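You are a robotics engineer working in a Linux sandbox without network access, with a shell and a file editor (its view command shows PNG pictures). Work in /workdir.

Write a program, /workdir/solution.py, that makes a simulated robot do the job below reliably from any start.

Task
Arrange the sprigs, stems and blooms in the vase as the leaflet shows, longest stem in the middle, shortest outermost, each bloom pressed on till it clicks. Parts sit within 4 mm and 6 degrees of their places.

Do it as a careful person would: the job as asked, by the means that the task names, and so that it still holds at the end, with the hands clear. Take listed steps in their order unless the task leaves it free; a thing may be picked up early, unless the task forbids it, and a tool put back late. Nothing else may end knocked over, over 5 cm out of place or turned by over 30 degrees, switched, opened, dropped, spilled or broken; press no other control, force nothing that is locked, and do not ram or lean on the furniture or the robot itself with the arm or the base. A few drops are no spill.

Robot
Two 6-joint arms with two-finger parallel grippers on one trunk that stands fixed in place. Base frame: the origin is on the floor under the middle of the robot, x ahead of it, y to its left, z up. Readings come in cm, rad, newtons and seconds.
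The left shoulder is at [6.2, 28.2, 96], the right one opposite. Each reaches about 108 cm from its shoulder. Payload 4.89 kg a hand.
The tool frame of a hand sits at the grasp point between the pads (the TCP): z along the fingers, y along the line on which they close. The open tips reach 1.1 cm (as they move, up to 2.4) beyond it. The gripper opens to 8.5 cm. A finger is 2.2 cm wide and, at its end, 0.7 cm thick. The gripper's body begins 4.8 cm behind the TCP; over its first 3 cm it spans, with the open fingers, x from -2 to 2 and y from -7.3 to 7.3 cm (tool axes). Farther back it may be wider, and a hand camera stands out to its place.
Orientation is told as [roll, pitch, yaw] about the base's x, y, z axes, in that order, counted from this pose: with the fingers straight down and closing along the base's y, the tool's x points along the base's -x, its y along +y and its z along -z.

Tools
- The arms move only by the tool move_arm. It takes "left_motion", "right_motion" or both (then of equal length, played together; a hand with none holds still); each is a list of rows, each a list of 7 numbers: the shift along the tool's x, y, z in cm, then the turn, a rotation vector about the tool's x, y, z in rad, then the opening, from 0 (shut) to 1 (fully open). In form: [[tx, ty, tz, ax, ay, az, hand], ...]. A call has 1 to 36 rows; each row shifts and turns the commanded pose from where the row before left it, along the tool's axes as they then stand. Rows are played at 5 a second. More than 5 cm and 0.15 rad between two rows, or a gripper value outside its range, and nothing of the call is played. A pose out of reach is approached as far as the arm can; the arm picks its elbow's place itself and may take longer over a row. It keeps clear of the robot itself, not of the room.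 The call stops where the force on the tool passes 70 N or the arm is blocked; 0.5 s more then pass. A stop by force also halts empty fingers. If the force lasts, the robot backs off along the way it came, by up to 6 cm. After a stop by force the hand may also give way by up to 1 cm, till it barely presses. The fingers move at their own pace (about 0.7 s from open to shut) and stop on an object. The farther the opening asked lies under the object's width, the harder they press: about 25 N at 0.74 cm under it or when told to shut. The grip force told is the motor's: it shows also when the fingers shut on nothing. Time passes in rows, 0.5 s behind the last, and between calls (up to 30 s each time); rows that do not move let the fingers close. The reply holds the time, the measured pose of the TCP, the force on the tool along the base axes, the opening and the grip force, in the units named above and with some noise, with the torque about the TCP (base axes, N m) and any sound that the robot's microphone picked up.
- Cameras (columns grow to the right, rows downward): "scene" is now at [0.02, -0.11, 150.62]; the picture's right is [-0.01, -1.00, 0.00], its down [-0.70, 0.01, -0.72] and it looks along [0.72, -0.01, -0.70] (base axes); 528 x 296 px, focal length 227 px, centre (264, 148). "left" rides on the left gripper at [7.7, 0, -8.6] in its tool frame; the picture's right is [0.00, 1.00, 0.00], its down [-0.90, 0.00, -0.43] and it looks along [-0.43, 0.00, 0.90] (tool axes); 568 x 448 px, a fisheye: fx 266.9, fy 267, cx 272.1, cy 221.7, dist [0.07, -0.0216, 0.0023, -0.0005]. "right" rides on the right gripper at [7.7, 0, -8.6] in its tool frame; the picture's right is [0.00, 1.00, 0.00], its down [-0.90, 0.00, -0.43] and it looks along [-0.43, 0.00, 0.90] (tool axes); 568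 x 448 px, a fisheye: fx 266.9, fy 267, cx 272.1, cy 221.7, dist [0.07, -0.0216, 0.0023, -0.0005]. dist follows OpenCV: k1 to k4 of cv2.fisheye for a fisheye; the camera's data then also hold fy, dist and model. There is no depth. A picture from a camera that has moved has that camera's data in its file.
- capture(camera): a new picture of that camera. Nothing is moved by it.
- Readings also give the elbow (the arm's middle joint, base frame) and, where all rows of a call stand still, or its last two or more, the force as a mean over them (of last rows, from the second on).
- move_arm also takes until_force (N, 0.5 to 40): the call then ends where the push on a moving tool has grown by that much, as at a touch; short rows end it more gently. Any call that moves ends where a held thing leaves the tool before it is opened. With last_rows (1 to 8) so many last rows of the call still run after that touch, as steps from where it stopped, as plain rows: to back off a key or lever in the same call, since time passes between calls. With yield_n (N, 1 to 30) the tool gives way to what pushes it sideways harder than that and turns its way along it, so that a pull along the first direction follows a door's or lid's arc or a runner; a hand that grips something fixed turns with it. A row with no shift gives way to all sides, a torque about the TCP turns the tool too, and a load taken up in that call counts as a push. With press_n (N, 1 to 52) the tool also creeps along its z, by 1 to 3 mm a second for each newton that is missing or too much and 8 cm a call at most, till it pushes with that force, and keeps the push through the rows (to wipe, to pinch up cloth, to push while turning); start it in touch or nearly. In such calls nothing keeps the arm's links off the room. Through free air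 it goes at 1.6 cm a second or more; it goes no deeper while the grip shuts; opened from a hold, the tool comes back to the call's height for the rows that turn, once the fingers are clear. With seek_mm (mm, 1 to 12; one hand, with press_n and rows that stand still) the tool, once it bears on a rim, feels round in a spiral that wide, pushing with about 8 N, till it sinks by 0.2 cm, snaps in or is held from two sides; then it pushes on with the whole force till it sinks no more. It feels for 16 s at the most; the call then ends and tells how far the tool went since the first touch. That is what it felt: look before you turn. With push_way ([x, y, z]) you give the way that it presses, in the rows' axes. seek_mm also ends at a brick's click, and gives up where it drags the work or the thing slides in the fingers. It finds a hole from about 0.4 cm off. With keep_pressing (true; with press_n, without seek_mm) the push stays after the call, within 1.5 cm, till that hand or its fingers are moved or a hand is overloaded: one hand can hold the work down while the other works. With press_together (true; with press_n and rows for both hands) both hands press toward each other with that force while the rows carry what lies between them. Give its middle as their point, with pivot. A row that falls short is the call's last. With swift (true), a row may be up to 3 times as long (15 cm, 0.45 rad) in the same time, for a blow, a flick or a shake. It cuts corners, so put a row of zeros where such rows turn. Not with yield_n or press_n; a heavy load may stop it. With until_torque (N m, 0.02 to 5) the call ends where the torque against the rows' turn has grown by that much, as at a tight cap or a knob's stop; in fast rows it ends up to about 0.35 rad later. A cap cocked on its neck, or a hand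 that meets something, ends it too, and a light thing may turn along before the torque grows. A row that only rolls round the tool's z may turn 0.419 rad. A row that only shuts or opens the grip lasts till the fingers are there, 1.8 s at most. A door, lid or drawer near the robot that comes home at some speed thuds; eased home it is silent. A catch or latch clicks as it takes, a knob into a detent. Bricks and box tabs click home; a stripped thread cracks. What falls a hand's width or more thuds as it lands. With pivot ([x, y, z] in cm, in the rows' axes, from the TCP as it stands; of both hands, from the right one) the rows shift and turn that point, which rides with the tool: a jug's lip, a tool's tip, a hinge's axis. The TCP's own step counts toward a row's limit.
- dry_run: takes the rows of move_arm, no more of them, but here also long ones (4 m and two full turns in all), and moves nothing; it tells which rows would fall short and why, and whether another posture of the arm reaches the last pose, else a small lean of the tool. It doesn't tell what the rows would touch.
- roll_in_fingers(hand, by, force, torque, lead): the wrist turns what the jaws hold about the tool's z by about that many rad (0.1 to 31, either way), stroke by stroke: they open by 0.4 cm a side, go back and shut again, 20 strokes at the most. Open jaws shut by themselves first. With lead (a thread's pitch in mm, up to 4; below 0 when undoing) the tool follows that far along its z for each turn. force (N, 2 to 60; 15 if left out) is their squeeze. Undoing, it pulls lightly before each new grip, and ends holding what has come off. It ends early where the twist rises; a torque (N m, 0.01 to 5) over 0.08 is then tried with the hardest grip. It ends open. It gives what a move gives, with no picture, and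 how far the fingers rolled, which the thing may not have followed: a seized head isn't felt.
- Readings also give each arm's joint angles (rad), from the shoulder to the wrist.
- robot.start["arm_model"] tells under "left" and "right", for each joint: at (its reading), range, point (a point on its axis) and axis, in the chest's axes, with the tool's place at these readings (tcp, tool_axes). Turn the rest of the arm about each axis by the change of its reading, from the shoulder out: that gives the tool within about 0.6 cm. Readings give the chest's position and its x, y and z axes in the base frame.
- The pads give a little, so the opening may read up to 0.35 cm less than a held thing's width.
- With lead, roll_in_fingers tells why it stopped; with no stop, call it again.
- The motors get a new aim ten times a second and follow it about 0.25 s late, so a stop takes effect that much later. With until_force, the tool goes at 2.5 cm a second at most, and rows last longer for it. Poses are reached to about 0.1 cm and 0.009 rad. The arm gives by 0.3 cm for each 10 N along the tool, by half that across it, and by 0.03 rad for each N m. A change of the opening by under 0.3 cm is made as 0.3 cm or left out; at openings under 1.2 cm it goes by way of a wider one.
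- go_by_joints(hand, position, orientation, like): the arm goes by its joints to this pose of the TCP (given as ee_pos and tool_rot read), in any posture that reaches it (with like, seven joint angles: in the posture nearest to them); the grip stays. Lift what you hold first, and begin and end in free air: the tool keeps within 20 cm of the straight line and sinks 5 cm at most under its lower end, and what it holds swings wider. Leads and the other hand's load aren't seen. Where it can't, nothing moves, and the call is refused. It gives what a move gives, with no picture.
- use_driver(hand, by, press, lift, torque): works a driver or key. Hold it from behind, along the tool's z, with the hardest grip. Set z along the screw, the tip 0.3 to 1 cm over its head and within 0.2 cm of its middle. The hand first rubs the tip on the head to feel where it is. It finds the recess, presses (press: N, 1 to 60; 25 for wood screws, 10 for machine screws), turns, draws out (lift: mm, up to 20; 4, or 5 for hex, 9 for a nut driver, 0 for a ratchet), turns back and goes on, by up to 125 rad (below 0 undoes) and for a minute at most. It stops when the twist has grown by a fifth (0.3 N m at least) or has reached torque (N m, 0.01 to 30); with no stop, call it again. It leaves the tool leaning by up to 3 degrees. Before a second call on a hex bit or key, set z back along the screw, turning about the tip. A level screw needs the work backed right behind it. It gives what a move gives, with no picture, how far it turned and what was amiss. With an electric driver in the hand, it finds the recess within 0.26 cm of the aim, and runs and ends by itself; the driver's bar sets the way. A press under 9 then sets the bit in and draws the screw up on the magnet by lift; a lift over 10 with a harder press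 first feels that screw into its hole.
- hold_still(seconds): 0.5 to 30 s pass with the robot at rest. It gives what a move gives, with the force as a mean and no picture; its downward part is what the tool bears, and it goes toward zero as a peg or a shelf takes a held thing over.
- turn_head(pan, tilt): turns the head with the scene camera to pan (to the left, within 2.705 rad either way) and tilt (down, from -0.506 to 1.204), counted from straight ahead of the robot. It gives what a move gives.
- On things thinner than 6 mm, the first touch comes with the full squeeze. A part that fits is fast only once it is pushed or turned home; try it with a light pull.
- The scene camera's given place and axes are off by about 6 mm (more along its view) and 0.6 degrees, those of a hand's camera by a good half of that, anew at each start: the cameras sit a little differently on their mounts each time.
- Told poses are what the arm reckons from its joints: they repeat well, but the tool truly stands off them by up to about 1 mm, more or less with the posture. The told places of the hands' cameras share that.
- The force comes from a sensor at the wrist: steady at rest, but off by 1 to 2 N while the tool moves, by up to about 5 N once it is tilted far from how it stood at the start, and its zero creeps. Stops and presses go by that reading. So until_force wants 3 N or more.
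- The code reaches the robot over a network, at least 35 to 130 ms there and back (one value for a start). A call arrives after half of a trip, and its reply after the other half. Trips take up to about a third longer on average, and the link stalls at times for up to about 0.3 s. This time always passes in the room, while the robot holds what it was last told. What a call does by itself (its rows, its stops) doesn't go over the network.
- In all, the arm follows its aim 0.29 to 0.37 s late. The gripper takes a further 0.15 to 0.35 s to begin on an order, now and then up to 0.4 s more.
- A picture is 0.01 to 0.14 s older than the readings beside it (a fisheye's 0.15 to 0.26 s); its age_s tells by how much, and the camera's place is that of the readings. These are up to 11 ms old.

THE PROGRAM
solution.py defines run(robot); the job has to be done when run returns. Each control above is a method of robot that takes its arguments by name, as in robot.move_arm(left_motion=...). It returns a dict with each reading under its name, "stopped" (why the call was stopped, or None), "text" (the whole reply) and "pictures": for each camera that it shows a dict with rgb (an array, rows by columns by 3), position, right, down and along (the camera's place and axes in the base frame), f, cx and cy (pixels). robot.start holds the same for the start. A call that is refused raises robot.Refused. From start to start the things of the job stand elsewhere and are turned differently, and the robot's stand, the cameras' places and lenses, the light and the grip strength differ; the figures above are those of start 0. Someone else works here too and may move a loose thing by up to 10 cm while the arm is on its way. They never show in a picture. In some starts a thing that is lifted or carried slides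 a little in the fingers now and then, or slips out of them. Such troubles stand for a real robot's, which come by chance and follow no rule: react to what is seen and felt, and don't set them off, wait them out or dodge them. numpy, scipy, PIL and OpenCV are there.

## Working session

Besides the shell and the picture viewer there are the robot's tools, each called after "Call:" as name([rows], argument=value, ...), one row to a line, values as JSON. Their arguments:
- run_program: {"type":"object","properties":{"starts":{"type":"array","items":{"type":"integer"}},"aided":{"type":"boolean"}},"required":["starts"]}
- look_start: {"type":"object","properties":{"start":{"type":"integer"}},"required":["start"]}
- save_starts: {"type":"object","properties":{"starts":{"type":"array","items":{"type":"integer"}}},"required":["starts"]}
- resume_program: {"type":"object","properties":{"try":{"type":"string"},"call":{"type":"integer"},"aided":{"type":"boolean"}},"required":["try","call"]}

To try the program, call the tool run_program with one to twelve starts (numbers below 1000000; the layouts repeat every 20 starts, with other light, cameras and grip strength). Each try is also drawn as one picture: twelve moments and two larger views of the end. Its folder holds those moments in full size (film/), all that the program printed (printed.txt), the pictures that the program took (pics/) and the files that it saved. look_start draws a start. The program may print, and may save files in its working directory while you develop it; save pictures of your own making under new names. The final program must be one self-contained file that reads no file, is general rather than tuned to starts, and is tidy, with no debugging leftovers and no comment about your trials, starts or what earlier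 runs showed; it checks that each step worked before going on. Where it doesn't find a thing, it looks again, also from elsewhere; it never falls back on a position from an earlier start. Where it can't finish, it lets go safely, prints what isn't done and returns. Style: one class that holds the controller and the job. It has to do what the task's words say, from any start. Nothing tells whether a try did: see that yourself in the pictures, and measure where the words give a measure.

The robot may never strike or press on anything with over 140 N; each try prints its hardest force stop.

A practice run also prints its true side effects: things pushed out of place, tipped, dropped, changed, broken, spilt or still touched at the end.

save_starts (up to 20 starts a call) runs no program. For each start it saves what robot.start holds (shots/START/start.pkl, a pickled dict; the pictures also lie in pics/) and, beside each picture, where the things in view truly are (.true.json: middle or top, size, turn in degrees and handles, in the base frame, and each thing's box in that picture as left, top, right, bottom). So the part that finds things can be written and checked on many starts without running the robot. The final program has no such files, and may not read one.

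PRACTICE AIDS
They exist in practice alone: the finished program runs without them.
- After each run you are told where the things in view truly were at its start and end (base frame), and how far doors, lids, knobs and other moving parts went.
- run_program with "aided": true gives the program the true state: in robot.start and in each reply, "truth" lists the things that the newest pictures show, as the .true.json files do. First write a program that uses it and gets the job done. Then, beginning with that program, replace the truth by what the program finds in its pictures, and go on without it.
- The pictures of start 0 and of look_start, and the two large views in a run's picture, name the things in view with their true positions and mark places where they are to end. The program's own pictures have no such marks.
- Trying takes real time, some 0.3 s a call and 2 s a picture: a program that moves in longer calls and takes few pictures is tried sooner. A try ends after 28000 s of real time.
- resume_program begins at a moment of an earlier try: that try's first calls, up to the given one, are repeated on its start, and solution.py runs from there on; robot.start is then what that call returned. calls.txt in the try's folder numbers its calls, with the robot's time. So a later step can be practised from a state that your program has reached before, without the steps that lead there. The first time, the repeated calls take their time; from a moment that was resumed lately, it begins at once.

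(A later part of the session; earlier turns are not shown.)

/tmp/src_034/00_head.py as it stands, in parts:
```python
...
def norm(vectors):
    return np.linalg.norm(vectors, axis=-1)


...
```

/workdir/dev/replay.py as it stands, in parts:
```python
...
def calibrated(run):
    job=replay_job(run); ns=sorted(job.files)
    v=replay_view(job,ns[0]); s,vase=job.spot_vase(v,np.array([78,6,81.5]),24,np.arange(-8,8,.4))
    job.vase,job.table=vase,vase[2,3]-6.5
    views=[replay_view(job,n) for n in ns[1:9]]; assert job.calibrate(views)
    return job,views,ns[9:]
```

View /workdir/runs/034_start117/film.png

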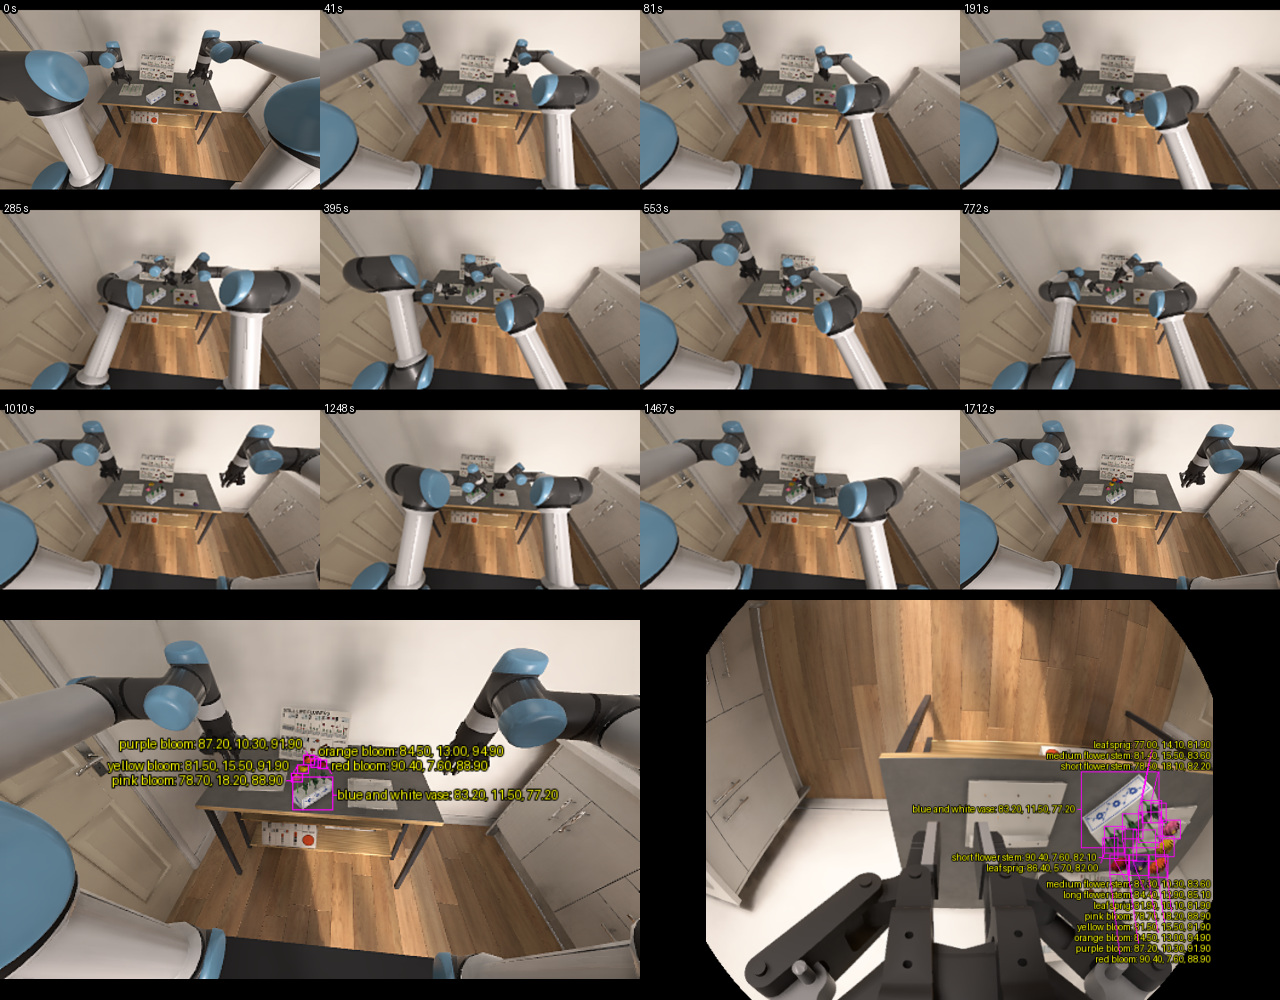

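```bash
cd /workdir && ls shots | head -30; f=$(ls shots/*/pics/*scene*.true.json | head -1); echo $f; head -c 1500 $f; echo; ls dev src; grep -n "def " solution.py | head -200
```

```text
0
1
10
11
12
13
14
15
16
17
18
19
2
3
4
5
6
7
8
9
shots/0/pics/000_scene.true.json
{"time_s": 0.0, "things": [{"name": "blue and white vase", "centre": [69.3, 3.6, 77.2], "size": [20.0, 7.6, 6.5], "yaw": -105.0, "tilt": 0, "foot_top_z": [74.0, 80.5], "box": [227, 145, 276, 175]}, {"name": "short flower stem", "centre": [83.2, 29.0, 76.4], "size": [0.6, 0.5, 11.3], "yaw": -97.0, "tilt": 90, "foot_top_z": [76.1, 76.6]}, {"name": "medium flower stem", "centre": [84.8, 42.4, 76.4], "size": [0.6, 0.5, 14.3], "yaw": -97.0, "tilt": 90, "foot_top_z": [76.1, 76.6]}, {"name": "long flower stem", "centre": [83.7, 33.5, 76.4], "size": [0.6, 0.5, 17.3], "yaw": -97.0, "tilt": 90, "foot_top_z": [76.1, 76.6], "box": [185, 129, 197, 153]}, {"name": "medium flower stem", "centre": [82.7, 24.5, 76.4], "size": [0.6, 0.5, 14.3], "yaw": -97.0, "tilt": 90, "foot_top_z": [76.1, 76.6]}, {"name": "short flower stem", "centre": [84.3, 37.9, 76.4], "size": [0.6, 0.5, 11.3], "yaw": -97.0, "tilt": 90, "foot_top_z": [76.1, 76.6]}, {"name": "leaf sprig", "centre": [89.3, -11.7, 75.2], "size": [3.5, 3.7, 10.9], "yaw": 142.0, "tilt": 84, "foot_top_z": [72.9, 77.5], "box": [275, 129, 288, 141]}, {"name": "leaf sprig", "centre": [80.1, -18.2, 75.6], "size": [3.5, 3.7, 10.9], "yaw": -145.0, "tilt": 84, "foot_top_z": [72.5, 78.6], "box": [288, 141, 306, 151]}, {"name": "leaf sprig", "centre": [85.5, -31.4, 80.3], "size": [3.5, 3.7, 10.9], "yaw": -130.0, "tilt": 3, "foot_top_z": [74.8, 85.9], "box": [322, 119, 330, 136]}, {"name": "pink bloom", "centre": [77.8, -30.8, 76.8], "size": [4.9, 4.9, 3
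dev:
a1.py
a2.py
a3.py
base.py
build.sh
cls1.py
cls2.py
cls3.py
cm.py
dbg.py
e1.py
e2.py
e3.py
e4.py
ed.py
endoff.py
ev.sh
final.py
kin.py
lab.py
lean.py
lg.sh
ln.py
lst.py
m.png
m2.png
mock.py
mont.py
mp.py
near.py
off.py
per.py
replay.py
rm.py
rod.py
sheet.png
sm.sh
sol.py
t1.py
t2.py
t3.py
t4.py
t5.py
t6.py
t_phys.py
tw.py
why.py

src:
00_head.py
10_init.py
20_arms.py
30_cam.py
40_vase.py
45_boards.py
50_rod.py
52_bloom.py
55_parts.py
60_track.py
70_plan.py
80_job.py
99_run.py
66:def norm(vectors):
70:def unit(vectors):
74:def pose(rotation=np.eye(3), position=np.zeros(3)):
81:def carry(frame, points):
87:def shifted(frame, by):
91:def turn(vector):
95:def swing(start, end):
101:def angle(a, b):
105:def turn_between(a, b):
110:def line_frame(foot, axis):
116:def carry_balls(frames, balls):
122:def on_axis(frame, heights):
127:def changed(thing, **values):
131:def combinations(*values):
135:def cheapest(costs, count):
140:def distances(a, b):
148:    def __init__(self, robot):
173:    def part_balls(part, frame):
186:    def stem_of(self, bloom):
189:    def mouth_of(self, part):
194:    def place_of(self, part):
197:    def over_table(self, points):
204:    def leaflet_box(foot, half_width=21.0):
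209:    def boxes(self):
219:    def forward(hand, joints):
225:        def leaning(by):
246:    def inverse(hand, tools):
269:    def strain(joints):
274:    def tip_reach(gap):
278:    def hand_balls(self, gap):
292:    def arm_balls(self, hand, joints, gap=None, load=True):
303:    def between(balls, others):
318:    def from_box(balls, frame, half):
322:    def from_fixtures(self, balls):
329:    def standing_balls(self, without=()):
335:    def links_apart(self, arm, other):
339:    def from_things(self, balls, without=()):
343:    def leeway(self, balls, without=()):
351:    def room(self, postures):
370:    def tool(self, hand):
374:    def joints(self, hand):
377:    def gap(self, hand):
380:    def rows(self, hand, tools):
387:    def play(self, motions, rest=0, **options):
402:    def straight(self, hand, goal, step=ROW_SHIFT):
411:    def slide(self, hand, goal, step=ROW_SHIFT, rest=0, **options):
414:    def settle(self, hand, goal, point=np.zeros(3)):
427:    def set_gap(self, hand, gap):
433:    def spaced(self, start, end, fineness=1):
446:    def route(self, start, goal, effort):
452:        def free_part(a, b):
460:        def free(a, b):
495:    def retreats(self, posture, moving):
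508:    def travel(self, goals, rest=1, effort=400):
522:    def park(self, hand):
526:    def bring(self, hand, joints):
531:    def bring_to(self, hand, tool):
537:    def told_frame(picture):
542:    def lens_pixels(lens, local):
549:    def pixels(self, view, points):
553:    def rays(view, pixels):
561:    def sample(self, view, image, points):
566:    def take(self, hand):
570:    def make_view(self, hand, picture):
583:    def screen(self, hand):
588:    def label(rgb):
597:    def boxed_off(self, eyes, points):
608:    def blocked(eyes, points, balls):
618:    def in_picture(lens, at, border=6):
623:    def open_to(self, view, points):
629:    def screened(self, views, parts):
634:    def viewpoints(self, hand, points, elevations, ranges, without):
661:    def look(self, hand, points, count, elevations, ranges, axis=None, without=(), apart=0.9, beside=()):
689:    def look_round(self, points, elevations, ranges, without):
699:    def ring_match(self, view, middle, half, cell):
715:    def spot_vase(self, view, middle, half, rises=(0.0,)):
735:    def ring_pixels(self, view, vase, half=0.5):
749:    def calibrate(self, views):
760:        def unpack(x):
764:        def misfit(x):
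782:    def find_vase(self):
804:    def edge_map(self, views, height, cell):
820:    def fit_edges(edges, points, allowed, inside, degrees):
836:    def spot_boards(self, views):
849:    def spot_leaflet(self, views):
862:    def follow_vase(self):
878:    def move_vase(self, top):
885:    def refine_vase(self, views, hole):
893:        def moved(x):
896:        def misfit(x):
907:    def trace_rod(self, view, frame, span, reach, ends, radius=ROD_RADIUS):
925:        def strip(at, line, across):
929:        def profiles(line, across):
958:        def ray(height):
977:    def nudged(frame, x, pivot=0.0):
983:    def ray_misses(frame, traces):
995:    def crosswise(traces):
1000:    def pad_trace(self, hand):
1006:    def align_rod(self, views, frame, span, ends, needed=None, holder=None, reaches=(1.2, 0.5)):
1023:    def measure_rod(self, views, frame, name, holder=None):
1032:    def cup_points(frame, normals):
1039:    def cup_planes(self, view, colour, middle):
1051:    def fit_bloom(self, views, planes, frame, traces=()):
1059:        def misses(x):
1067:    def measure_bloom(self, views, colour, frame, any_way=False, neck_needed=False):
1096:    def silhouette(view, colour):
1109:    def beyond(self, view, colour, points):
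1117:    def hull(self, views, colour, points, slack):
1130:    def coarse_grid(self):
1134:    def spot_bloom(self, views, colour):
1143:    def spot_rods(self, views):
1176:    def middle_runs(rows, bridge):
1181:    def leafiness(self, views, frame, heights):
1187:    def fit_rod(self, views, line):
1213:    def loose(self):
1217:    def agreement(self, views, part, frame, lean=0.0):
1234:    def pin_first(self, views, frame, name):
1253:    def measure_held(self, views, hand):
1261:    def forget(part):
1265:    def forget_moved(self, views, parts):
1272:    def identify(self, views):
1299:    def note_strays(self, found, lacking):
1308:    def look_over(self, spot, half, count=3):
1322:    def search(self, spots, views=()):
1349:    def explore(self):
1371:    def width(part):
1374:    def grips(self, part):
1413:    def around(frame, grips, count=24):
1418:    def stage_costs(self, hand, part, stages):
1435:    def best_hand(self, part, stages, extra):
1445:    def backed(tools, by):
1448:    def pick_costs(self, hand, part, grips):
1456:    def put_costs(self, hand, part, grips, mouth, count=24):
1465:    def meetings(self, part, giving, takings):
1477:    def takings(self, part, giving, grips, put_costs):
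1485:    def meeting_place(self, giver, part, relative, costs):
1511:    def plan_pick(self, part):
1533:    def fingers_on(self, hand, part):
1538:    def holds(self, hand):
1545:    def frame_held(self, hand):
1548:    def close_on(self, hand, part, tool):
1561:    def take_hold(self, hand, part, frame):
1570:    def withdraw(self, hand):
1573:    def release(self, hand):
1584:    def pick(self, part):
1607:    def hand_over(self, giver):
1647:    def lay_down(self, hand):
1675:    def plan_shove(self, rod):
1689:        def leeway(starts, gone):
1703:    def shove(self, rod):
1716:    def make_room(self, part, roughly):
1727:    def hover(self, hand, mouth, avoided=()):
1737:    def foot_points(self, hand):
1742:    def measure_foot(self, views, hand):
1753:    def measure_stem(self, views, stem, bare):
1766:    def aim(self, hand, foot=True, place=True):
1783:    def aim_apart(self, hand, avoided):
1794:    def lined_up(self, hand, frame):
1800:    def height_over(self, hand, mouth):
1803:    def move_to_height(self, hand, mouth, height, step, **options):
1808:    def enter(self, hand):
1845:    def press(self, hand):
1852:    def push_home(self, bloom):
1876:    def finish(self, hand):
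1891:    def deliver(self, hand):
1913:    def lean_of(self, bloom):
1930:    def plan_nudge(self, bloom, lean):
1949:    def tip(self, bloom, lean, toward):
1967:    def nudge(self, hand, tool, way):
1976:    def stand_up(self, bloom):
1995:    def perfect(self, bloom):
2005:    def inspect(self, parts):
2017:    def do_step(self, part):
2041:    def arrange(self):
2054:    def run(self):
2069:def run(robot):
```

```bash
cd /workdir && sed -n 1,65p solution.py && sed -n 1905,2070p solution.py && cat dev/lean.py | head -60
```

```text
"""Arranges sprigs, stems and blooms in the vase as the leaflet shows.

Lengths are in cm and angles in rad. A pose is a 4 x 4 matrix in the base frame.
A part is a line: its foot, and the axis that points up once it stands in the vase.
"""
from types import SimpleNamespace

import cv2
import numpy as np
from scipy import ndimage
from scipy.optimize import least_squares
from scipy.spatial import cKDTree
from scipy.spatial.transform import Rotation

HANDS = ("left", "right")
OTHER = {"left": "right", "right": "left"}
AHEAD, LEFT, UP = np.eye(3)

# The arm (right one; the left is its mirror image) and the gripper.
SHOULDER = np.array([6.0, -42.0, 96.0])
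UPPER_ARM, FOREARM, WRIST_SIDE, WRIST_AHEAD, TOOL = 42.5, 39.2, 13.4, 10.0, 24.2
JOINT_LOW = np.array([-1.2, -1.0, 0.22, -0.9, 0.4, -3.0])
JOINT_HIGH = np.array([1.4, 1.85, 2.6, 4.5, 2.74, 3.0])
PARKED = np.array([-0.1, -0.1, 1.75, 1.85, 1.57, -0.1])
FULL_GAP = 8.5
LINKS, BODY = slice(None, 14), slice(-14, None)  # among an arm's balls: those of its links and of the gripper's body

# How the hands move.
MARGIN = 1.8  # the clearance on the way from place to place
ROW_SHIFT, ROW_TURN = 4.7, 0.143
JAW_PLAY, IDLE_GAP = 1.4, 1.9  # how much wider than a part the fingers open, and how far when idle
APPROACH, LIFT, HOVER = 5.5, 5.0, 1.5
HAND_OVER_COST = 2.0
HANDY = 88.0  # how far ahead the fingers reach straight down with ease
TOUCH_FORCE, ROD_FORCE, PRESS_FORCE, PUSH_FORCE = 3.3, 6.0, 19.0, 33.0
NUDGE_GAP, NUDGE_RUN = 3.4, 1.8
PATIENCE = 3600  # seconds after which no new attempt is begun

# The kit.
USUAL_TABLE = 75.0  # a first guess at the table's height
TALLEST, LYING = 12.0, 6.0  # how high loose parts can stand and lie
VASE_HALF = np.array([10.0, 3.8, 3.25])
HOLES = np.array([[x, 1.8, 0] for x in (-8, -4, 0, 4, 8)] + [[x, -2.2, 0] for x in (-6, 0, 6)])
HOLE_DEPTH, HOLE_PLAY, SOCKET = 4.0, 0.15, 0.8
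LEAN = 0.06  # how far a stem can lean in its hole
STROKES = {"sprig": 2.6, "stem": 2.4, "bloom": SOCKET}  # how far the hand brings a part in
BOARD_TOP = 0.9
ROD_RADIUS, PIN, STALK = 0.25, 0.9, 6.4  # a stem ends in a pale pin; a sprig has leaves over a bare stalk
LENGTHS = {"sprig": 10.9, "bloom": 3.8, "short": 11.3, "medium": 14.3, "long": 17.3}
RESTS = {"sprig": [1.37], "stem": [np.pi / 2], "bloom": [0.0, 0.9]}  # the tilts at which parts rest on the table
CUP = np.array([[1.25, 1.68, 1.82, 2.1, 2.45, 2.9, 3.25, 3.6, 3.75],  # a bloom's heights and radii
                [0.7, 1.88, 2.1, 2.28, 2.33, 2.26, 2.05, 1.63, 1.2]]).T
CUP_MIDDLE, CUP_RADIUS, NECK_RADIUS = 2.55, 2.43, 0.425
UPRIGHT = 0.26  # how far off its place a bloom may be left
COLOURS = {  # hue and its tolerance in degrees, least saturation
    "green": (130, 50, 0.22), "red": (0, 10, 0.5), "orange": (18, 12, 0.52),
    "yellow": (42, 18, 0.52), "pink": (-20, 20, 0.3), "purple": (-93, 20, 0.3)}
LEAFLET = [  # the leaflet's steps in their order: kind, name and hole
    ("sprig", "sprig", 6), ("sprig", "sprig", 5), ("sprig", "sprig", 7),
    ("stem", "short", 0), ("stem", "short", 4), ("bloom", "pink", 0), ("bloom", "red", 4),
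    ("stem", "medium", 1), ("stem", "medium", 3), ("bloom", "yellow", 1), ("bloom", "purple", 3),
    ("stem", "long", 2), ("bloom", "orange", 2)]
WORKPLACE = np.array([[54.0, -56.0], [122.0, 68.0]])  # the corners of the area that is searched


                avoided.append(hovering)
            elif self.enter(hand):
                return self.finish(hand)
        if self.holds(hand):
            self.lay_down(hand)

    # ---------------------------------------------------------------- standing flowers upright

    def lean_of(self, bloom):
        """The level offset of a placed bloom from its place, or None if the cameras can't tell.

        The stem has little play in its hole, so a share of the offset seen there is the cameras' error.
        """
        stem = self.stem_of(bloom)
        heights = np.outer([stem.length - SOCKET + bloom.length / 2, HOLE_DEPTH / 2], UP)
        for second_look in (False, True):
            points = on_axis(self.place_of(stem), stem.length - np.arange(2, 6.5))
            for views in self.look_round(points, (0, 12, 25), (14, 19), [stem, bloom]):
                if self.measure_stem(views, stem, False):
                    at_bloom, in_hole = carry(stem.frame - self.place_of(stem), heights) * [1, 1, 0]
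                    return at_bloom - 0.4 * in_hole
            if not second_look:
                self.follow_vase()
        return None

    def plan_nudge(self, bloom, lean):
        """The hand, and its tool's last pose and way, that best push a leaning bloom back between two finger tips.

        The push ends over the stem's foot, less what earlier pushes of this kind were off.
        """
        slants = np.radians([-60, -40, -20, -3, 3, 20, 40, 60])
        axes, sides = turn(np.outer(slants, LEFT)) * [-1, 1, -1], np.sign(slants)[:, None]
        corners = self.tip_reach(NUDGE_GAP) * UP - np.outer(np.where(np.abs(slants) < 0.1, 1.0, 0.88), AHEAD) * sides
        ways = sides * axes[:, :, 0]
        grips = pose(axes, corners + np.sqrt(CUP_RADIUS ** 2 - NUDGE_GAP ** 2 / 4) * ways - 2.4 * axes[:, :, 2])
        lever = (self.stem_of(bloom).length - HOLE_DEPTH - SOCKET + bloom.length / 2) / HOLE_DEPTH
        foot = unit(lean) * max(HOLE_PLAY - (norm(lean) - HOLE_PLAY) / lever, -HOLE_PLAY)
        tools = self.around(shifted(self.place_of(bloom), foot), grips, 36)
        ways = (tools[..., :3, :3] @ ways[:, None, :, None])[..., 0]
        stages = [(shifted(tools, -back * ways), NUDGE_GAP, 0.3, 0.8) for back in (0, NUDGE_RUN)]
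        cost, hand, best = self.best_hand(bloom, stages, 3 * np.minimum(angle(ways, -unit(lean)), 0.6))
        off = sum(0.12 * side for used, way, side in bloom.misses[-6:] if used == hand and way @ ways[best] > 0.5)
        return (hand, shifted(tools[best], -np.clip(off, -0.3, 0.3)), ways[best]) if np.isfinite(cost) else None

    def tip(self, bloom, lean, toward):
        """Takes hold of a leaning bloom and leaves it leaning toward another side."""
        grips, awkward, _ = self.grips(bloom)
        foot, middle = self.place_of(self.stem_of(bloom))[:3, 3], on_axis(self.place_of(bloom), bloom.length / 2)
        tools = self.around(shifted(self.place_of(bloom), lean), grips)
        rotation = swing(unit(middle + lean - foot), unit(middle + 0.55 * toward - foot))
        tipping, opened = pose(rotation, foot - rotation @ foot), self.width(bloom) + JAW_PLAY
        stages = [(self.backed(poses, back), opened, 0.1, 0.7)
                  for poses in (tools, tipping @ tools) for back in (0, APPROACH)]
        cost, hand, best = self.best_hand(bloom, stages, awkward[:, None])
        tool = tools[best]
        self.set_gap(hand, opened)
        if np.isfinite(cost) and self.bring_to(hand, self.backed(tool, APPROACH)) and self.close_on(hand, bloom, tool):
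            self.slide(hand, tipping @ self.tool(hand), 0.2, until_force=5)
            self.set_gap(hand, opened)
            self.withdraw(hand)
        self.set_gap(hand, IDLE_GAP)

    def nudge(self, hand, tool, way):
        """Moves two finger tips slowly along a way to a pose, and back."""
        self.set_gap(hand, NUDGE_GAP)
        start = shifted(tool, -NUDGE_RUN * way)
        if self.bring_to(hand, start) and self.settle(hand, shifted(tool, -1.2 * way)):
            self.slide(hand, tool, 0.06, rest=6, until_force=5)
            self.slide(hand, shifted(start, -way), 0.3)
        self.set_gap(hand, IDLE_GAP)

    def stand_up(self, bloom):
        """Nudges a flower that leans in its hole till it stands upright on its foot. Tells whether it was touched."""
        for pushes in range(5):
            lean = self.lean_of(bloom)
            bloom.upright = lean is not None and norm(lean) < UPRIGHT + 0.03 * bloom.upright
            if bloom.upright or lean is None:
                break
            if bloom.last_push:
                bloom.misses.append((*bloom.last_push, unit(lean)))
                bloom.last_push = None
            if pushes == 4 or not (plan := self.plan_nudge(bloom, lean)):
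                break
            hand, tool, way = plan
            if angle(way, -unit(lean)) > 0.6:
                self.tip(bloom, lean, -way)
            self.nudge(hand, tool, way)
            bloom.last_push = hand, way
        return pushes > 0

    def perfect(self, bloom):
        """Sees to it that a placed bloom has clicked and stands upright. Tells whether it had to be touched."""
        touched = not bloom.clicked
        for _ in range(2):
            if not bloom.clicked:
                self.push_home(bloom)
        return self.stand_up(bloom) or touched

    # ---------------------------------------------------------------- the job

    def inspect(self, parts):
        """Looks at placed parts from several sides, and takes those that aren't there for lost."""
        for second_look in (False, True):
            points = np.array([on_axis(self.place_of(part), part.length - 2.5) for part in parts])
            *_, views = self.look_round(points, (20, 35, 50), (20, 27), self.parts)
            missing = [part for part in parts if self.agreement(views, part, self.place_of(part), LEAN) < 0.6]
            if not missing or second_look:
                break
            self.follow_vase()
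        for part in missing:
            self.forget(part)

    def do_step(self, part):
        """Tries several times to bring a part to its place. Tells whether it is there."""
        failed_picks = 0
        for attempt in range(12):
            if part.placed or self.state["time"] > PATIENCE:
                break
            lost = [other for other in self.loose() if other.frame is None and other.last_seen is not None]
            if lost or part.frame is None:
                self.search([other.last_seen for other in lost[:2]])
                for other in lost:
                    other.last_seen = None
            known = part.frame is not None
            hand = self.pick(part) if failed_picks < 2 else None
            failed_picks = failed_picks + known if part.frame is None and not hand else 0
            if hand:
                self.deliver(hand)
            elif part.frame is not None:
                self.make_room(part, part.kind == "bloom" or attempt % 3 < 2)
            if not part.placed and part.frame is not None:
                self.forget(part)
            for hand in HANDS:
                self.set_gap(hand, IDLE_GAP)
        return part.placed

    def arrange(self):
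        """Does the leaflet's steps, then goes over the whole arrangement till nothing in it needs a touch."""
        for _ in range(8):
            finished = all(self.do_step(part) for part in self.parts)
            placed = [part for part in self.parts if part.placed]
            touched = [self.perfect(part) for part in placed if part.kind == "bloom" and self.stem_of(part).placed]
            if placed:
                self.inspect(placed)
            if not finished or (not any(touched) and all(part.placed for part in placed)):
                return
        for part in self.parts:
            part.upright = False

    def run(self):
        if self.explore():
            self.arrange()
        for hand in HANDS:
            self.park(hand)
        undone = []
        for part in self.parts:
            title = "sprig" if part.kind == "sprig" else f"{part.name} {part.kind}"
            if not part.placed:
                undone.append(title + " not in its place")
            elif part.kind == "bloom" and not (part.clicked and part.upright):
                undone.append(title + (" may lean" if part.clicked else " didn't click"))
        print("Not done: " + "; ".join(undone) if undone else "All parts are in their places.")


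def run(robot):
    FlowerArranger(robot).run()
# lean.py rundir : placed parts' offsets from nominal over time (aided runs)
import sys,glob,pickle,numpy as np
np.set_printoptions(precision=2,suppress=True,linewidth=200)
H=np.array([[x,1.8] for x in(-8,-4,0,4,8)]+[[x,-2.2] for x in(-6,0,6)])
for d in sys.argv[1:]:
    vase=None; last={}; print(d)
    for f in sorted(glob.glob(d+'/c[0-9]*.pkl'),key=lambda f:int(f.split('/c')[-1][:-4])):
        T=pickle.load(open(f,'rb'))['truth'] or []
        for t in T:
            if 'vase' in t['name']: vase=t
        if vase is None: continue
        a=np.radians(vase['yaw']); R=np.array([[np.cos(a),-np.sin(a)],[np.sin(a),np.cos(a)]])
        for t in T:
            if 'vase' in t['name'] or 'board' in t['name'] or t['centre'][2]<81.5: continue
            p=(np.array(t['centre'][:2])-vase['centre'][:2])@R; h=np.linalg.norm(H-p,axis=1).argmin(); off=p-H[h]
            if np.linalg.norm(off)>1.5 or t['tilt']>10: continue
            k=(h,t['name'][:10]); v=(f.split('/c')[-1][:-4],np.round(off,2).tolist(),t['centre'][2],t['tilt'])
            L=last.setdefault(k,[])
            if not L or np.linalg.norm(np.subtract(L[-1][1],v[1]))>.12 or abs(L[-1][2]-v[2])>.15 or abs(L[-1][3]-v[3])>.5: L.append(v)
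    for k in sorted(last): print(k[0],k[1],*[f"| {a} {b} z{c} t{e}" for a,b,c,e in last[k][-4:]])
```

```bash
cd /workdir; cat dev/replay.py | head -80
```

```text
# views rebuilt from a try's pics/ (final build: no log); the other arm is taken for parked
import sys; sys.path.insert(0,'/workdir/dev')
from off import *
import sol
def picture(f):
    p=json.load(open(f[:-3]+'json')); p={k:np.array(v) if isinstance(v,list) else v for k,v in p.items()}
    p['rgb']=cv2.imread(f)[...,::-1].copy(); return p
def settool(job,hand,T,gap=None):
    job.state=dict(job.state); job.state[hand+'_ee_pos']=T[:3,3]; job.state[hand+'_tool_rot']=Rotation.from_matrix(T[:3,:3]*[-1,1,-1]).as_euler('xyz')
    q=job.inverse(hand,T)[0]; assert np.isfinite(q).all()
    job.state[hand+'_joint angles']=np.insert(q,2,0)
    if gap is not None: job.state[hand+'_finger_gap']=gap
def replay_job(run):
    d=f'/workdir/runs/{run}/pics/'; job=job_for(int(run.split('start')[-1]))
    job.lens={h:picture(d+f'000_{h}.png') for h in HANDS}
    job.files={int(os.path.basename(f).split('_')[0]):f for f in glob.glob(d+'*.png') if not os.path.basename(f).startswith('000')}
    return job
def replay_view(job,n):
    f=job.files[n]; hand=f.split('_')[-1][:-4]; p=picture(f)
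    settool(job,hand,job.told_frame(p)@np.linalg.inv(job.mount[hand]),1.9)
    settool(job,OTHER[hand],job.forward(OTHER[hand],PARKED)[0][0],1.9)
    v=job.make_view(hand,p); v.n=n; return v
def calibrated(run):
    job=replay_job(run); ns=sorted(job.files)
    v=replay_view(job,ns[0]); s,vase=job.spot_vase(v,np.array([78,6,81.5]),24,np.arange(-8,8,.4))
    job.vase,job.table=vase,vase[2,3]-6.5
    views=[replay_view(job,n) for n in ns[1:9]]; assert job.calibrate(views)
    return job,views,ns[9:]
```

```bash
cd /workdir && cat > /tmp/y34.py <<'EOF'
import sys; sys.path.insert(0,'/workdir/dev')
from replay import *
np.set_printoptions(precision=2,suppress=True,linewidth=200)
rng=np.random.default_rng(0)
for l in open('/tmp/e34.txt'):
    w=[float(x) for x in l.split()]; s=int(w[0])
    if len(sys.argv)>1 and str(s) not in sys.argv[1:]: continue
    try:
        job,views,rest=calibrated(f'034_start{s}')
    except Exception as e:
        print(s,'no replay',repr(e)); continue
    yaw=np.degrees(np.arctan2(job.vase[1,0],job.vase[0,0]))
    a=np.radians(yaw); R=np.array([[np.cos(a),-np.sin(a)],[np.sin(a),np.cos(a)]])
    H=np.array([[x,1.8] for x in(-8,-4,0,4,8)])
    off=(np.reshape(w[4:14],(5,2))-w[1:3])@R-H
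    n=20000
    mc=(np.reshape(w[4:14],(5,2))+rng.uniform(-.05,.05,(n,5,2))-w[1:3]-rng.uniform(-.05,.05,(n,1,2)))@R-H
    print(s,'truth',w[1:4],'seen',job.vase[:2,3],round(yaw,2),'off',np.linalg.norm(off,axis=1),'P(any>0.4)',(np.linalg.norm(mc,axis=2)>0.4).any(1).mean().round(2),flush=True)
EOF
cat dev/off.py | head -30; timeout 550 python3 /tmp/y34.py
```

```text
import sys,pickle,glob,json,time,os
sys.path.insert(0,'/workdir/dev')
os.system('cat /workdir/src/*.py > /workdir/dev/sol.py')
from sol import *
import sol; sol.log=lambda *a: None
np.set_printoptions(precision=2,suppress=True,linewidth=200)
def job_for(s):
    return FlowerArranger(SimpleNamespace(start=pickle.load(open(f'/workdir/shots/{s%20}/start.pkl','rb')),Refused=RuntimeError))
def view_of(job,f,fix=True):
    c=pickle.load(open(f,'rb'))
    job.state=c['state']
    if 'picture' in c:
        if fix and c['fix']: job.lens_fix=c['fix']
        v=job.make_view(c['hand'],c['picture'])
    else: v=job.make_view(c['hand'],c)
    v.state=c['state']; v.truth=c.get('truth'); v.vase=c.get('vase'); v.file=f
    return v
def loaded(jobfile, capfile=None, start=0):
    job=FlowerArranger.__new__(FlowerArranger); job.__dict__.update(pickle.load(open(jobfile,'rb')))
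    if 'lens' not in job.__dict__: job.lens=pickle.load(open(f'/workdir/shots/{start}/start.pkl','rb'))['pictures']
    if 'leaflet' not in job.__dict__: job.leaflet=job.leaflet_box(pose(position=[130,5,74]),60)
    if capfile: job.state=pickle.load(open(capfile,'rb'))['state']
    return job
def dataset(d):
    import re
    d='/workdir/runs/'+d; job=loaded(d+'/job.pkl'); job.truth=pickle.load(open(d+'/truth.pkl','rb')); groups={}; key='calib'
    import mock
    for t in mock.truth_of(int(d.split('start')[-1])):
        if not any(u['name']==t['name'] and np.linalg.norm(np.subtract(u['centre'],t['centre']))<1 for u in job.truth): job.truth.append(t)
    for l in open(d+'/log.txt'):
82 truth [81.2, 8.7, 54.0] seen [81.26  8.65] 53.86 off [0.12 0.2  0.15 0.09 0.1 ] P(any>0.4) 0.0
86 truth [81.3, 3.2, 9.0] seen [81.28  3.17] 8.46 off [0.13 0.02 0.23 0.19 0.15] P(any>0.4) 0.0
89 truth [77.6, 4.1, -105.0] seen [77.66  4.22] -105.02 off [0.19 0.03 0.09 0.11 0.16] P(any>0.4) 0.0
91 truth [77.1, 12.2, 62.0] seen [77.09 12.12] 61.81 off [0.07 0.08 0.05 0.08 0.14] P(any>0.4) 0.0
92 truth [77.3, 4.3, -108.0] seen [77.25  4.21] -107.98 off [0.32 0.15 0.05 0.09 0.34] P(any>0.4) 0.11
95 truth [84.1, 7.0, 71.0] seen [84.07  6.97] 71.54 off [0.1  0.18 0.13 0.05 0.06] P(any>0.4) 0.0
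96 truth [83.3, 8.8, 75.0] seen [83.23  8.71] 75.28 off [0.22 0.1  0.15 0.11 0.1 ] P(any>0.4) 0.0
98 truth [84.1, 12.2, -86.0] seen [84.02 12.19] -85.75 off [0.21 0.1  0.03 0.06 0.1 ] P(any>0.4) 0.0
101 truth [85.8, 9.7, -39.0] seen [85.77  9.57] -39.02 off [0.16 0.03 0.33 0.1  0.2 ] P(any>0.4) 0.04
108 truth [82.4, 11.3, -8.0] seen [82.42 11.38] -7.83 off [0.11 0.17 0.13 0.1  0.17] P(any>0.4) 0.0
117 truth [83.2, 11.5, -41.0] seen [83.15 11.39] -41.27 off [0.33 0.12 0.19 0.21 0.02] P(any>0.4) 0.06
119 truth [80.2, 10.8, 147.0] seen [80.3  10.76] 146.91 off [0.13 0.39 0.02 0.24 0.06] P(any>0.4) 0.39
```

```bash
cd /workdir && sed -n 630,700p solution.py; sed -n 858,1030p solution.py; sed -n 1750,1766p solution.py
```

```text
        """The views, with what lies behind these parts taken for hidden."""
        balls = [self.part_balls(part, part.frame) for part in parts if part.frame is not None]
        return [changed(view, screens=np.vstack([view.screens] + balls)) for view in views]

    def viewpoints(self, hand, points, elevations, ranges, without):
        """Free postures in which a hand's camera faces the points, its places there, and how clear its sight is."""
        azimuth, elevation, far, aside, roll = combinations(
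            np.radians(np.arange(0, 360, 15)), np.radians(elevations), ranges, (0.05, 0.4),
            np.radians([-120, -90, -60, -30, 0, 30, 60, 90, 120, 180]))
        sight = -np.c_[np.cos(elevation) * np.cos(azimuth), np.cos(elevation) * np.sin(azimuth), np.sin(elevation)]
        right = np.c_[np.sin(azimuth), -np.cos(azimuth), 0 * azimuth]
        axes = np.stack([right, np.cross(sight, right), sight], -1)
        axes = axes @ turn(np.outer(roll, UP)) @ turn(np.outer(-aside, AHEAD))
        cameras = pose(axes, points.mean(0) - far[:, None] * sight)
        joints = self.inverse(hand, cameras @ np.linalg.inv(self.mount[hand] @ self.lens_fix[hand]))
        keep = np.all((joints > JOINT_LOW + 0.12) & (joints < JOINT_HIGH - 0.12), axis=1)
        joints, cameras = joints[keep], cameras[keep]
        own, eyes, other = self.arm_balls(hand, joints), cameras[:, :3, 3], OTHER[hand]
        lens = self.lens[hand]
        seen = self.in_picture(lens, self.lens_pixels(lens, carry(np.linalg.inv(cameras), points)), 25)
        seen &= ~self.blocked(eyes, points, own[:, :-4] + [0, 0, 0, 0.15])
        seen &= ~self.blocked(eyes, points, self.screen(other))
        seen &= ~self.blocked(eyes, points, self.standing_balls(without))
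        seen &= ~self.boxed_off(eyes, points)
        keep = seen.mean(1) >= 0.5
        from_other = self.between(own[keep], self.arm_balls(other, self.joints(other))[0]) - 0.5
        keep[keep] = np.minimum(self.from_things(own[keep]), from_other) > MARGIN + 0.4
        joints, eyes, seen = joints[keep], eyes[keep], seen[keep]
        cluttered = self.blocked(eyes, 2 * points - eyes[:, None], self.standing_balls(without) + [0, 0, 0, 0.4])
        return joints, eyes, (seen * (1 - 0.4 * cluttered)).mean(1)

    def look(self, hand, points, count, elevations, ranges, axis=None, without=(), apart=0.9, beside=()):
        """Pictures of the points from several sides, or sides of an axis, other than those of the views beside."""
        joints, eyes, seen = self.viewpoints(hand, points, elevations, ranges, without)
        middle = points.mean(0)
        cost = 6 * (1 - seen) + 0.05 * norm(eyes - middle) + self.strain(joints)
        cost += self.random.uniform(0, 0.3, len(cost))
        flatten = np.eye(3)
        if axis is not None:
            endwise = np.abs(unit(eyes - middle) @ axis)
            cost += np.where(endwise < 0.85, 2 * endwise ** 2, np.inf)
            flatten -= np.outer(axis, axis)
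        sights, views = unit((eyes - middle) @ flatten), []
        for _ in range(count + 6):
            if len(views) == count or not np.isfinite(cost).any():
                break
            total = cost + 0.5 * np.abs(joints - self.joints(hand)).max(1)
            for view in [*beside, *views]:
                sine = norm(np.cross(sights, unit((view.frame[:3, 3] - middle) @ flatten)))
                total += 6 * np.maximum(apart - np.arcsin(sine.clip(0, 1)), 0)
            best = total.argmin()
            if self.travel({hand: joints[best]}, rest=2, effort=50):
                views.append(self.take(hand))
                cost += np.maximum(1 - np.abs(joints[:, 5] - joints[best, 5]), 0) * (count > 3)
            else:
                cost += 3 * np.maximum(1 - angle(unit(eyes - middle), unit(eyes[best] - middle)) / 0.8, 0)
            cost[np.abs(joints - joints[best]).max(1) < 0.3] = np.inf
        return views

    def look_round(self, points, elevations, ranges, without):
        """Gives views of upright things from several sides: first those of the nearer hand, then those of both."""
        views = []
        for hand in sorted(HANDS, key=lambda hand: norm(self.tool(hand)[:3, 3] - points[0])):
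            self.park(OTHER[hand])
            views += self.look(hand, points, 2, elevations, ranges, axis=UP, without=without, apart=1.1, beside=views)
            yield views

    # ---------------------------------------------------------------- finding the vase

    def ring_match(self, view, middle, half, cell):
        """How well each spot of a level square looks like a ringed hole, and the spots' offsets."""
        if foot is not None:
            self.leaflet = self.leaflet_box(foot)
        return foot is not None

    def follow_vase(self):
        """Finds the vase by its outline, also when it is full. Tells whether it has been moved."""
        views = self.look_over(self.vase[:3, 3], 10, 4)
        if not views:
            return False
        vase, self.vase = self.vase, None
        edges, points = self.edge_map(views, 2 * VASE_HALF[2], 0.25)
        yaw = np.degrees(np.arctan2(vase[1, 0], vase[0, 0]))
        top = self.fit_edges(edges, points, norm(points - vase[:3, 3]) < 18,
                             lambda at: (VASE_HALF[:2] - np.abs(at[..., :2])).min(-1), yaw + np.arange(-60, 61))
        self.vase = vase
        moved = top is not None and norm(carry(top - vase, HOLES)).max() > 0.5
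        if moved:
            self.move_vase(top)
        return moved

    def move_vase(self, top):
        """Takes note of a new pose of the vase, which all placed parts share."""
        for part in self.parts:
            if part.placed:
                part.frame = top @ np.linalg.inv(self.vase) @ part.frame
        self.vase = top

    def refine_vase(self, views, hole):
        """Corrects the vase's pose by its open holes. Tells whether the views show it where it is expected."""
        filled = {part.hole for part in self.parts if part.placed}
        sightings = [(view, index, pixel) for view in views
                     for index, pixel in zip(*self.ring_pixels(view, self.vase, 0.6)) if index not in filled]
        if len({id(view) for view, _, _ in sightings}) < 2 or all(index != hole for _, index, _ in sightings):
            return False

        def moved(x):
            return self.vase @ pose(turn(x[3] * UP), x[:3])

        def misfit(x):
            errors = [(self.pixels(view, carry(moved(x), HOLES[index])) - pixel) * (1 if index == hole else 0.4)
                      for view, index, pixel in sightings]
            return np.r_[np.ravel(errors), 0.3 * x / [0.3, 0.3, 0.1, 0.02]]

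        fit = least_squares(misfit, np.zeros(4), loss="soft_l1")
        self.move_vase(moved(fit.x))
        return True

    # ---------------------------------------------------------------- measuring stems and stalks

    def trace_rod(self, view, frame, span, reach, ends, radius=ROD_RADIUS):
        """Follows a green rod between two heights of its frame, up to `reach` from where it is expected.

        Gives rays (eye, direction, height on the rod or None) that meet the rod's axis; `ends` lists the heights
        at which the green stops, each with the way it goes on from there.
        """
        cell = 0.04
        reaches, reach = np.broadcast_to(reach, 2), np.max(reach)
        foot, axis, eye = frame[:3, 3], frame[:3, 2], view.frame[:3, 3]
        if norm(np.cross(axis, unit(foot - eye))) < 0.35:
            return []
        side = unit(np.cross(axis, foot - eye))
        step = min(0.25, np.ptp(span) / 8)
        heights = np.arange(*span, step)
        heights = heights[self.open_to(view, foot + heights[:, None] * axis)]
        if len(heights) < 4:
            return []

        def strip(at, line, across):
            middles = foot + at[:, None] * axis + np.polyval(line, at)[:, None] * side
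            return self.sample(view, view.green, middles[:, None] + across[:, None] * side)

        def profiles(line, across):
            return np.mean([strip(heights + nudge, line, across) for nudge in (-step / 3, 0, step / 3)], axis=0)

        width = int(2 * radius / cell) | 1
        across = np.arange(-int(reach / cell) - width, int(reach / cell) + width + 1) * cell
        band = ndimage.uniform_filter1d(profiles([0, 0], across), width, axis=1)
        ridge = band - 0.5 * (np.roll(band, width, 1) + np.roll(band, -width, 1))
        ridge = np.clip(np.minimum(ridge, band), -10, 25)
        share = (heights - heights[0]) / np.ptp(heights)
        columns = np.arange(width, len(across) - width)
        cells = np.rint(columns[:, None, None] * (1 - share) + columns[:, None] * share).astype(int)
        scores = ridge[np.arange(len(heights)), cells].mean(-1)
        scores -= 0.8 * np.abs(across[columns, None] - across[columns]) / max(np.ptp(heights) / 4, 1)
        scores[np.abs(across[columns]) > np.interp(heights[0], span, reaches) + cell] = -np.inf
        best = np.unravel_index(scores.argmax(), scores.shape)
        line = np.polyfit(heights[[0, -1]], across[columns[list(best)]], 1)

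        half = int((radius + 0.3) / cell)
        rows = profiles(line, np.arange(-half, half + 1) * cell)
        core = rows[:, half - 3:half + 4].mean(1)
        rises = [core - flank[:, :3].mean(1) for flank in (rows, rows[:, ::-1])]
        edges = [np.clip(1 - (core[:, None] - flank[:, :half]) / np.maximum(rise, 1e-3)[:, None], 0, 1).sum(1) * cell
                 for flank, rise in zip((rows, rows[:, ::-1]), rises)]
        clean = (np.minimum(*rises) > np.maximum(5, 0.45 * core)) & (np.abs(sum(edges) - 2 * radius) < 0.16)
        if clean.sum() < max(4, 0.3 * len(heights)):
            return []
        used, off = heights[clean], (edges[1] - edges[0])[clean] / 2
        line = line + least_squares(lambda x: np.polyval(x, used) - off, [0, 0], loss="cauchy", f_scale=0.02).x

        def ray(height):
            return unit(foot + height * axis + np.polyval(line, height) * side - eye)

        found = [(eye, ray(used[0]), None), (eye, ray(used[-1]), None)]
        level = np.median(core[clean])
        for height, onward in ends:
            at = height + onward * np.arange(-2 * reach, 2 * reach, cell)
            rows = strip(at, line, np.arange(-half, half + 1) * cell)
            green = rows[:, half - 3:half + 4].mean(1) - np.minimum(rows[:, :3].mean(1), rows[:, -3:].mean(1)).clip(0)
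            cut = np.cumsum((np.minimum(green, level) - 0.45 * level)[::-1])[::-1].argmax()
            if not 6 <= cut < len(at) - 6:
                continue
            sharp = green[cut - 6:cut - 3].mean() < 0.3 * level < green[cut + 3:cut + 6].mean()
            if sharp and self.open_to(view, on_axis(frame, at[cut] + onward * np.array([-0.55, -0.2, 0.15]))).all():
                slant = abs(unit(foot + height * axis - eye) @ axis)
                found.append((eye, ray(at[cut] + onward * 0.7 * radius * slant / np.sqrt(1 - slant ** 2)), height))
        return found

    @staticmethod
    def nudged(frame, x, pivot=0.0):
        """A part's frame, shifted by x[:3] and tipped by x[3:5] about a height on its axis."""
        tip = turn([x[3], x[4], 0])
        return frame @ pose(tip, np.asarray(x[:3]) + pivot * (UP - tip[:, 2]))

    @staticmethod
    def ray_misses(frame, traces):
        """By how much rays miss a part's axis, or their heights on it."""
        foot, axis = frame[:3, 3], frame[:3, 2]
        misses = []
        for eye, ray, height in traces:
            if height is None:
                misses.append((foot - eye) @ unit(np.cross(axis, ray)))
            else:
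                misses.append(0.4 * (foot + height * axis - eye) @ unit(axis - (axis @ ray) * ray))
        return np.array(misses)

    @staticmethod
    def crosswise(traces):
        """Whether the traces of several views show a rod from different sides."""
        normals = [unit(np.cross(trace[0][1], trace[1][1])) for trace in traces if trace]
        return any(norm(np.cross(a, b)) > 0.3 for a in normals for b in normals)

    def pad_trace(self, hand):
        """A trace like a camera's, which tells that a held rod lies midway between the pads."""
        frame = self.frame_held(hand)
        eye = frame[:3, 3] + 20 * np.cross(self.tool(hand)[:3, 1], frame[:3, 2])
        return [(eye, unit(on_axis(frame, height) - eye), None) for height in (0, STALK)]

    def align_rod(self, views, frame, span, ends, needed=None, holder=None, reaches=(1.2, 0.5)):
        """A rod's frame as the views show it, or None if they don't agree on one or miss the end that is needed."""
        for reach in reaches:
            traces = [self.trace_rod(view, frame, span, reach, ends)
                      for view in views if norm(view.frame[:3, 3] - frame[:3, 3]) < 50]
            if holder and not self.crosswise(traces):
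                traces.append(self.pad_trace(holder))
            if not self.crosswise(traces):
                return None
            traces = sum(traces, [])
            fit = least_squares(lambda x: np.r_[self.ray_misses(self.nudged(frame, x), traces), 0.01 * x],
                                np.zeros(5), loss="soft_l1", f_scale=0.05)
            frame = self.nudged(frame, fit.x)
        agreed = np.abs(fit.fun[:-5]) < 0.2
        seen = needed is None or any(height == needed for (_, _, height), good in zip(traces, agreed) if good)
        return frame if seen and agreed.mean() > 0.85 else None

    def measure_rod(self, views, frame, name, holder=None):
        """The frame of a sprig or stem that is near a given one, or None."""
        top = STALK if name == "sprig" else LENGTHS[name] - PIN
        ends = [(0.0, 1)] if name == "sprig" else [(0.0, 1), (top, -1)]
        return self.align_rod(views, frame, (0.3, top - 0.2), ends, holder=holder)

    # ---------------------------------------------------------------- measuring blooms

            part.in_hand = np.linalg.inv(self.tool(hand)) @ frame
        return frame is not None

    def measure_stem(self, views, stem, bare):
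        """Finds how a placed stem stands, following it up from its hole. Tells whether the views show it."""
        top, place = stem.length - PIN, self.place_of(stem)
        views = self.screened(views, [part for part in self.parts if part.hole != stem.hole and part.kind != "sprig"])
        frame = self.align_rod(views, place, (HOLE_DEPTH + 0.3, top - 0.3), [], reaches=[(0.45, 0.3 + LEAN * top)])
        if frame is not None:
            ends, needed = ([(top, -1)], top) if bare else ([], None)
            frame = self.align_rod(views, frame, (top - 5.6, top - 0.3), ends, needed, reaches=[0.5])
        if frame is None or angle(frame[:3, 2], UP) > 1.6 * LEAN or norm(on_axis(frame - place, HOLE_DEPTH)[:2]) > 0.6:
            return False
        stem.frame = frame
        return True

    def aim(self, hand, foot=True, place=True):
```

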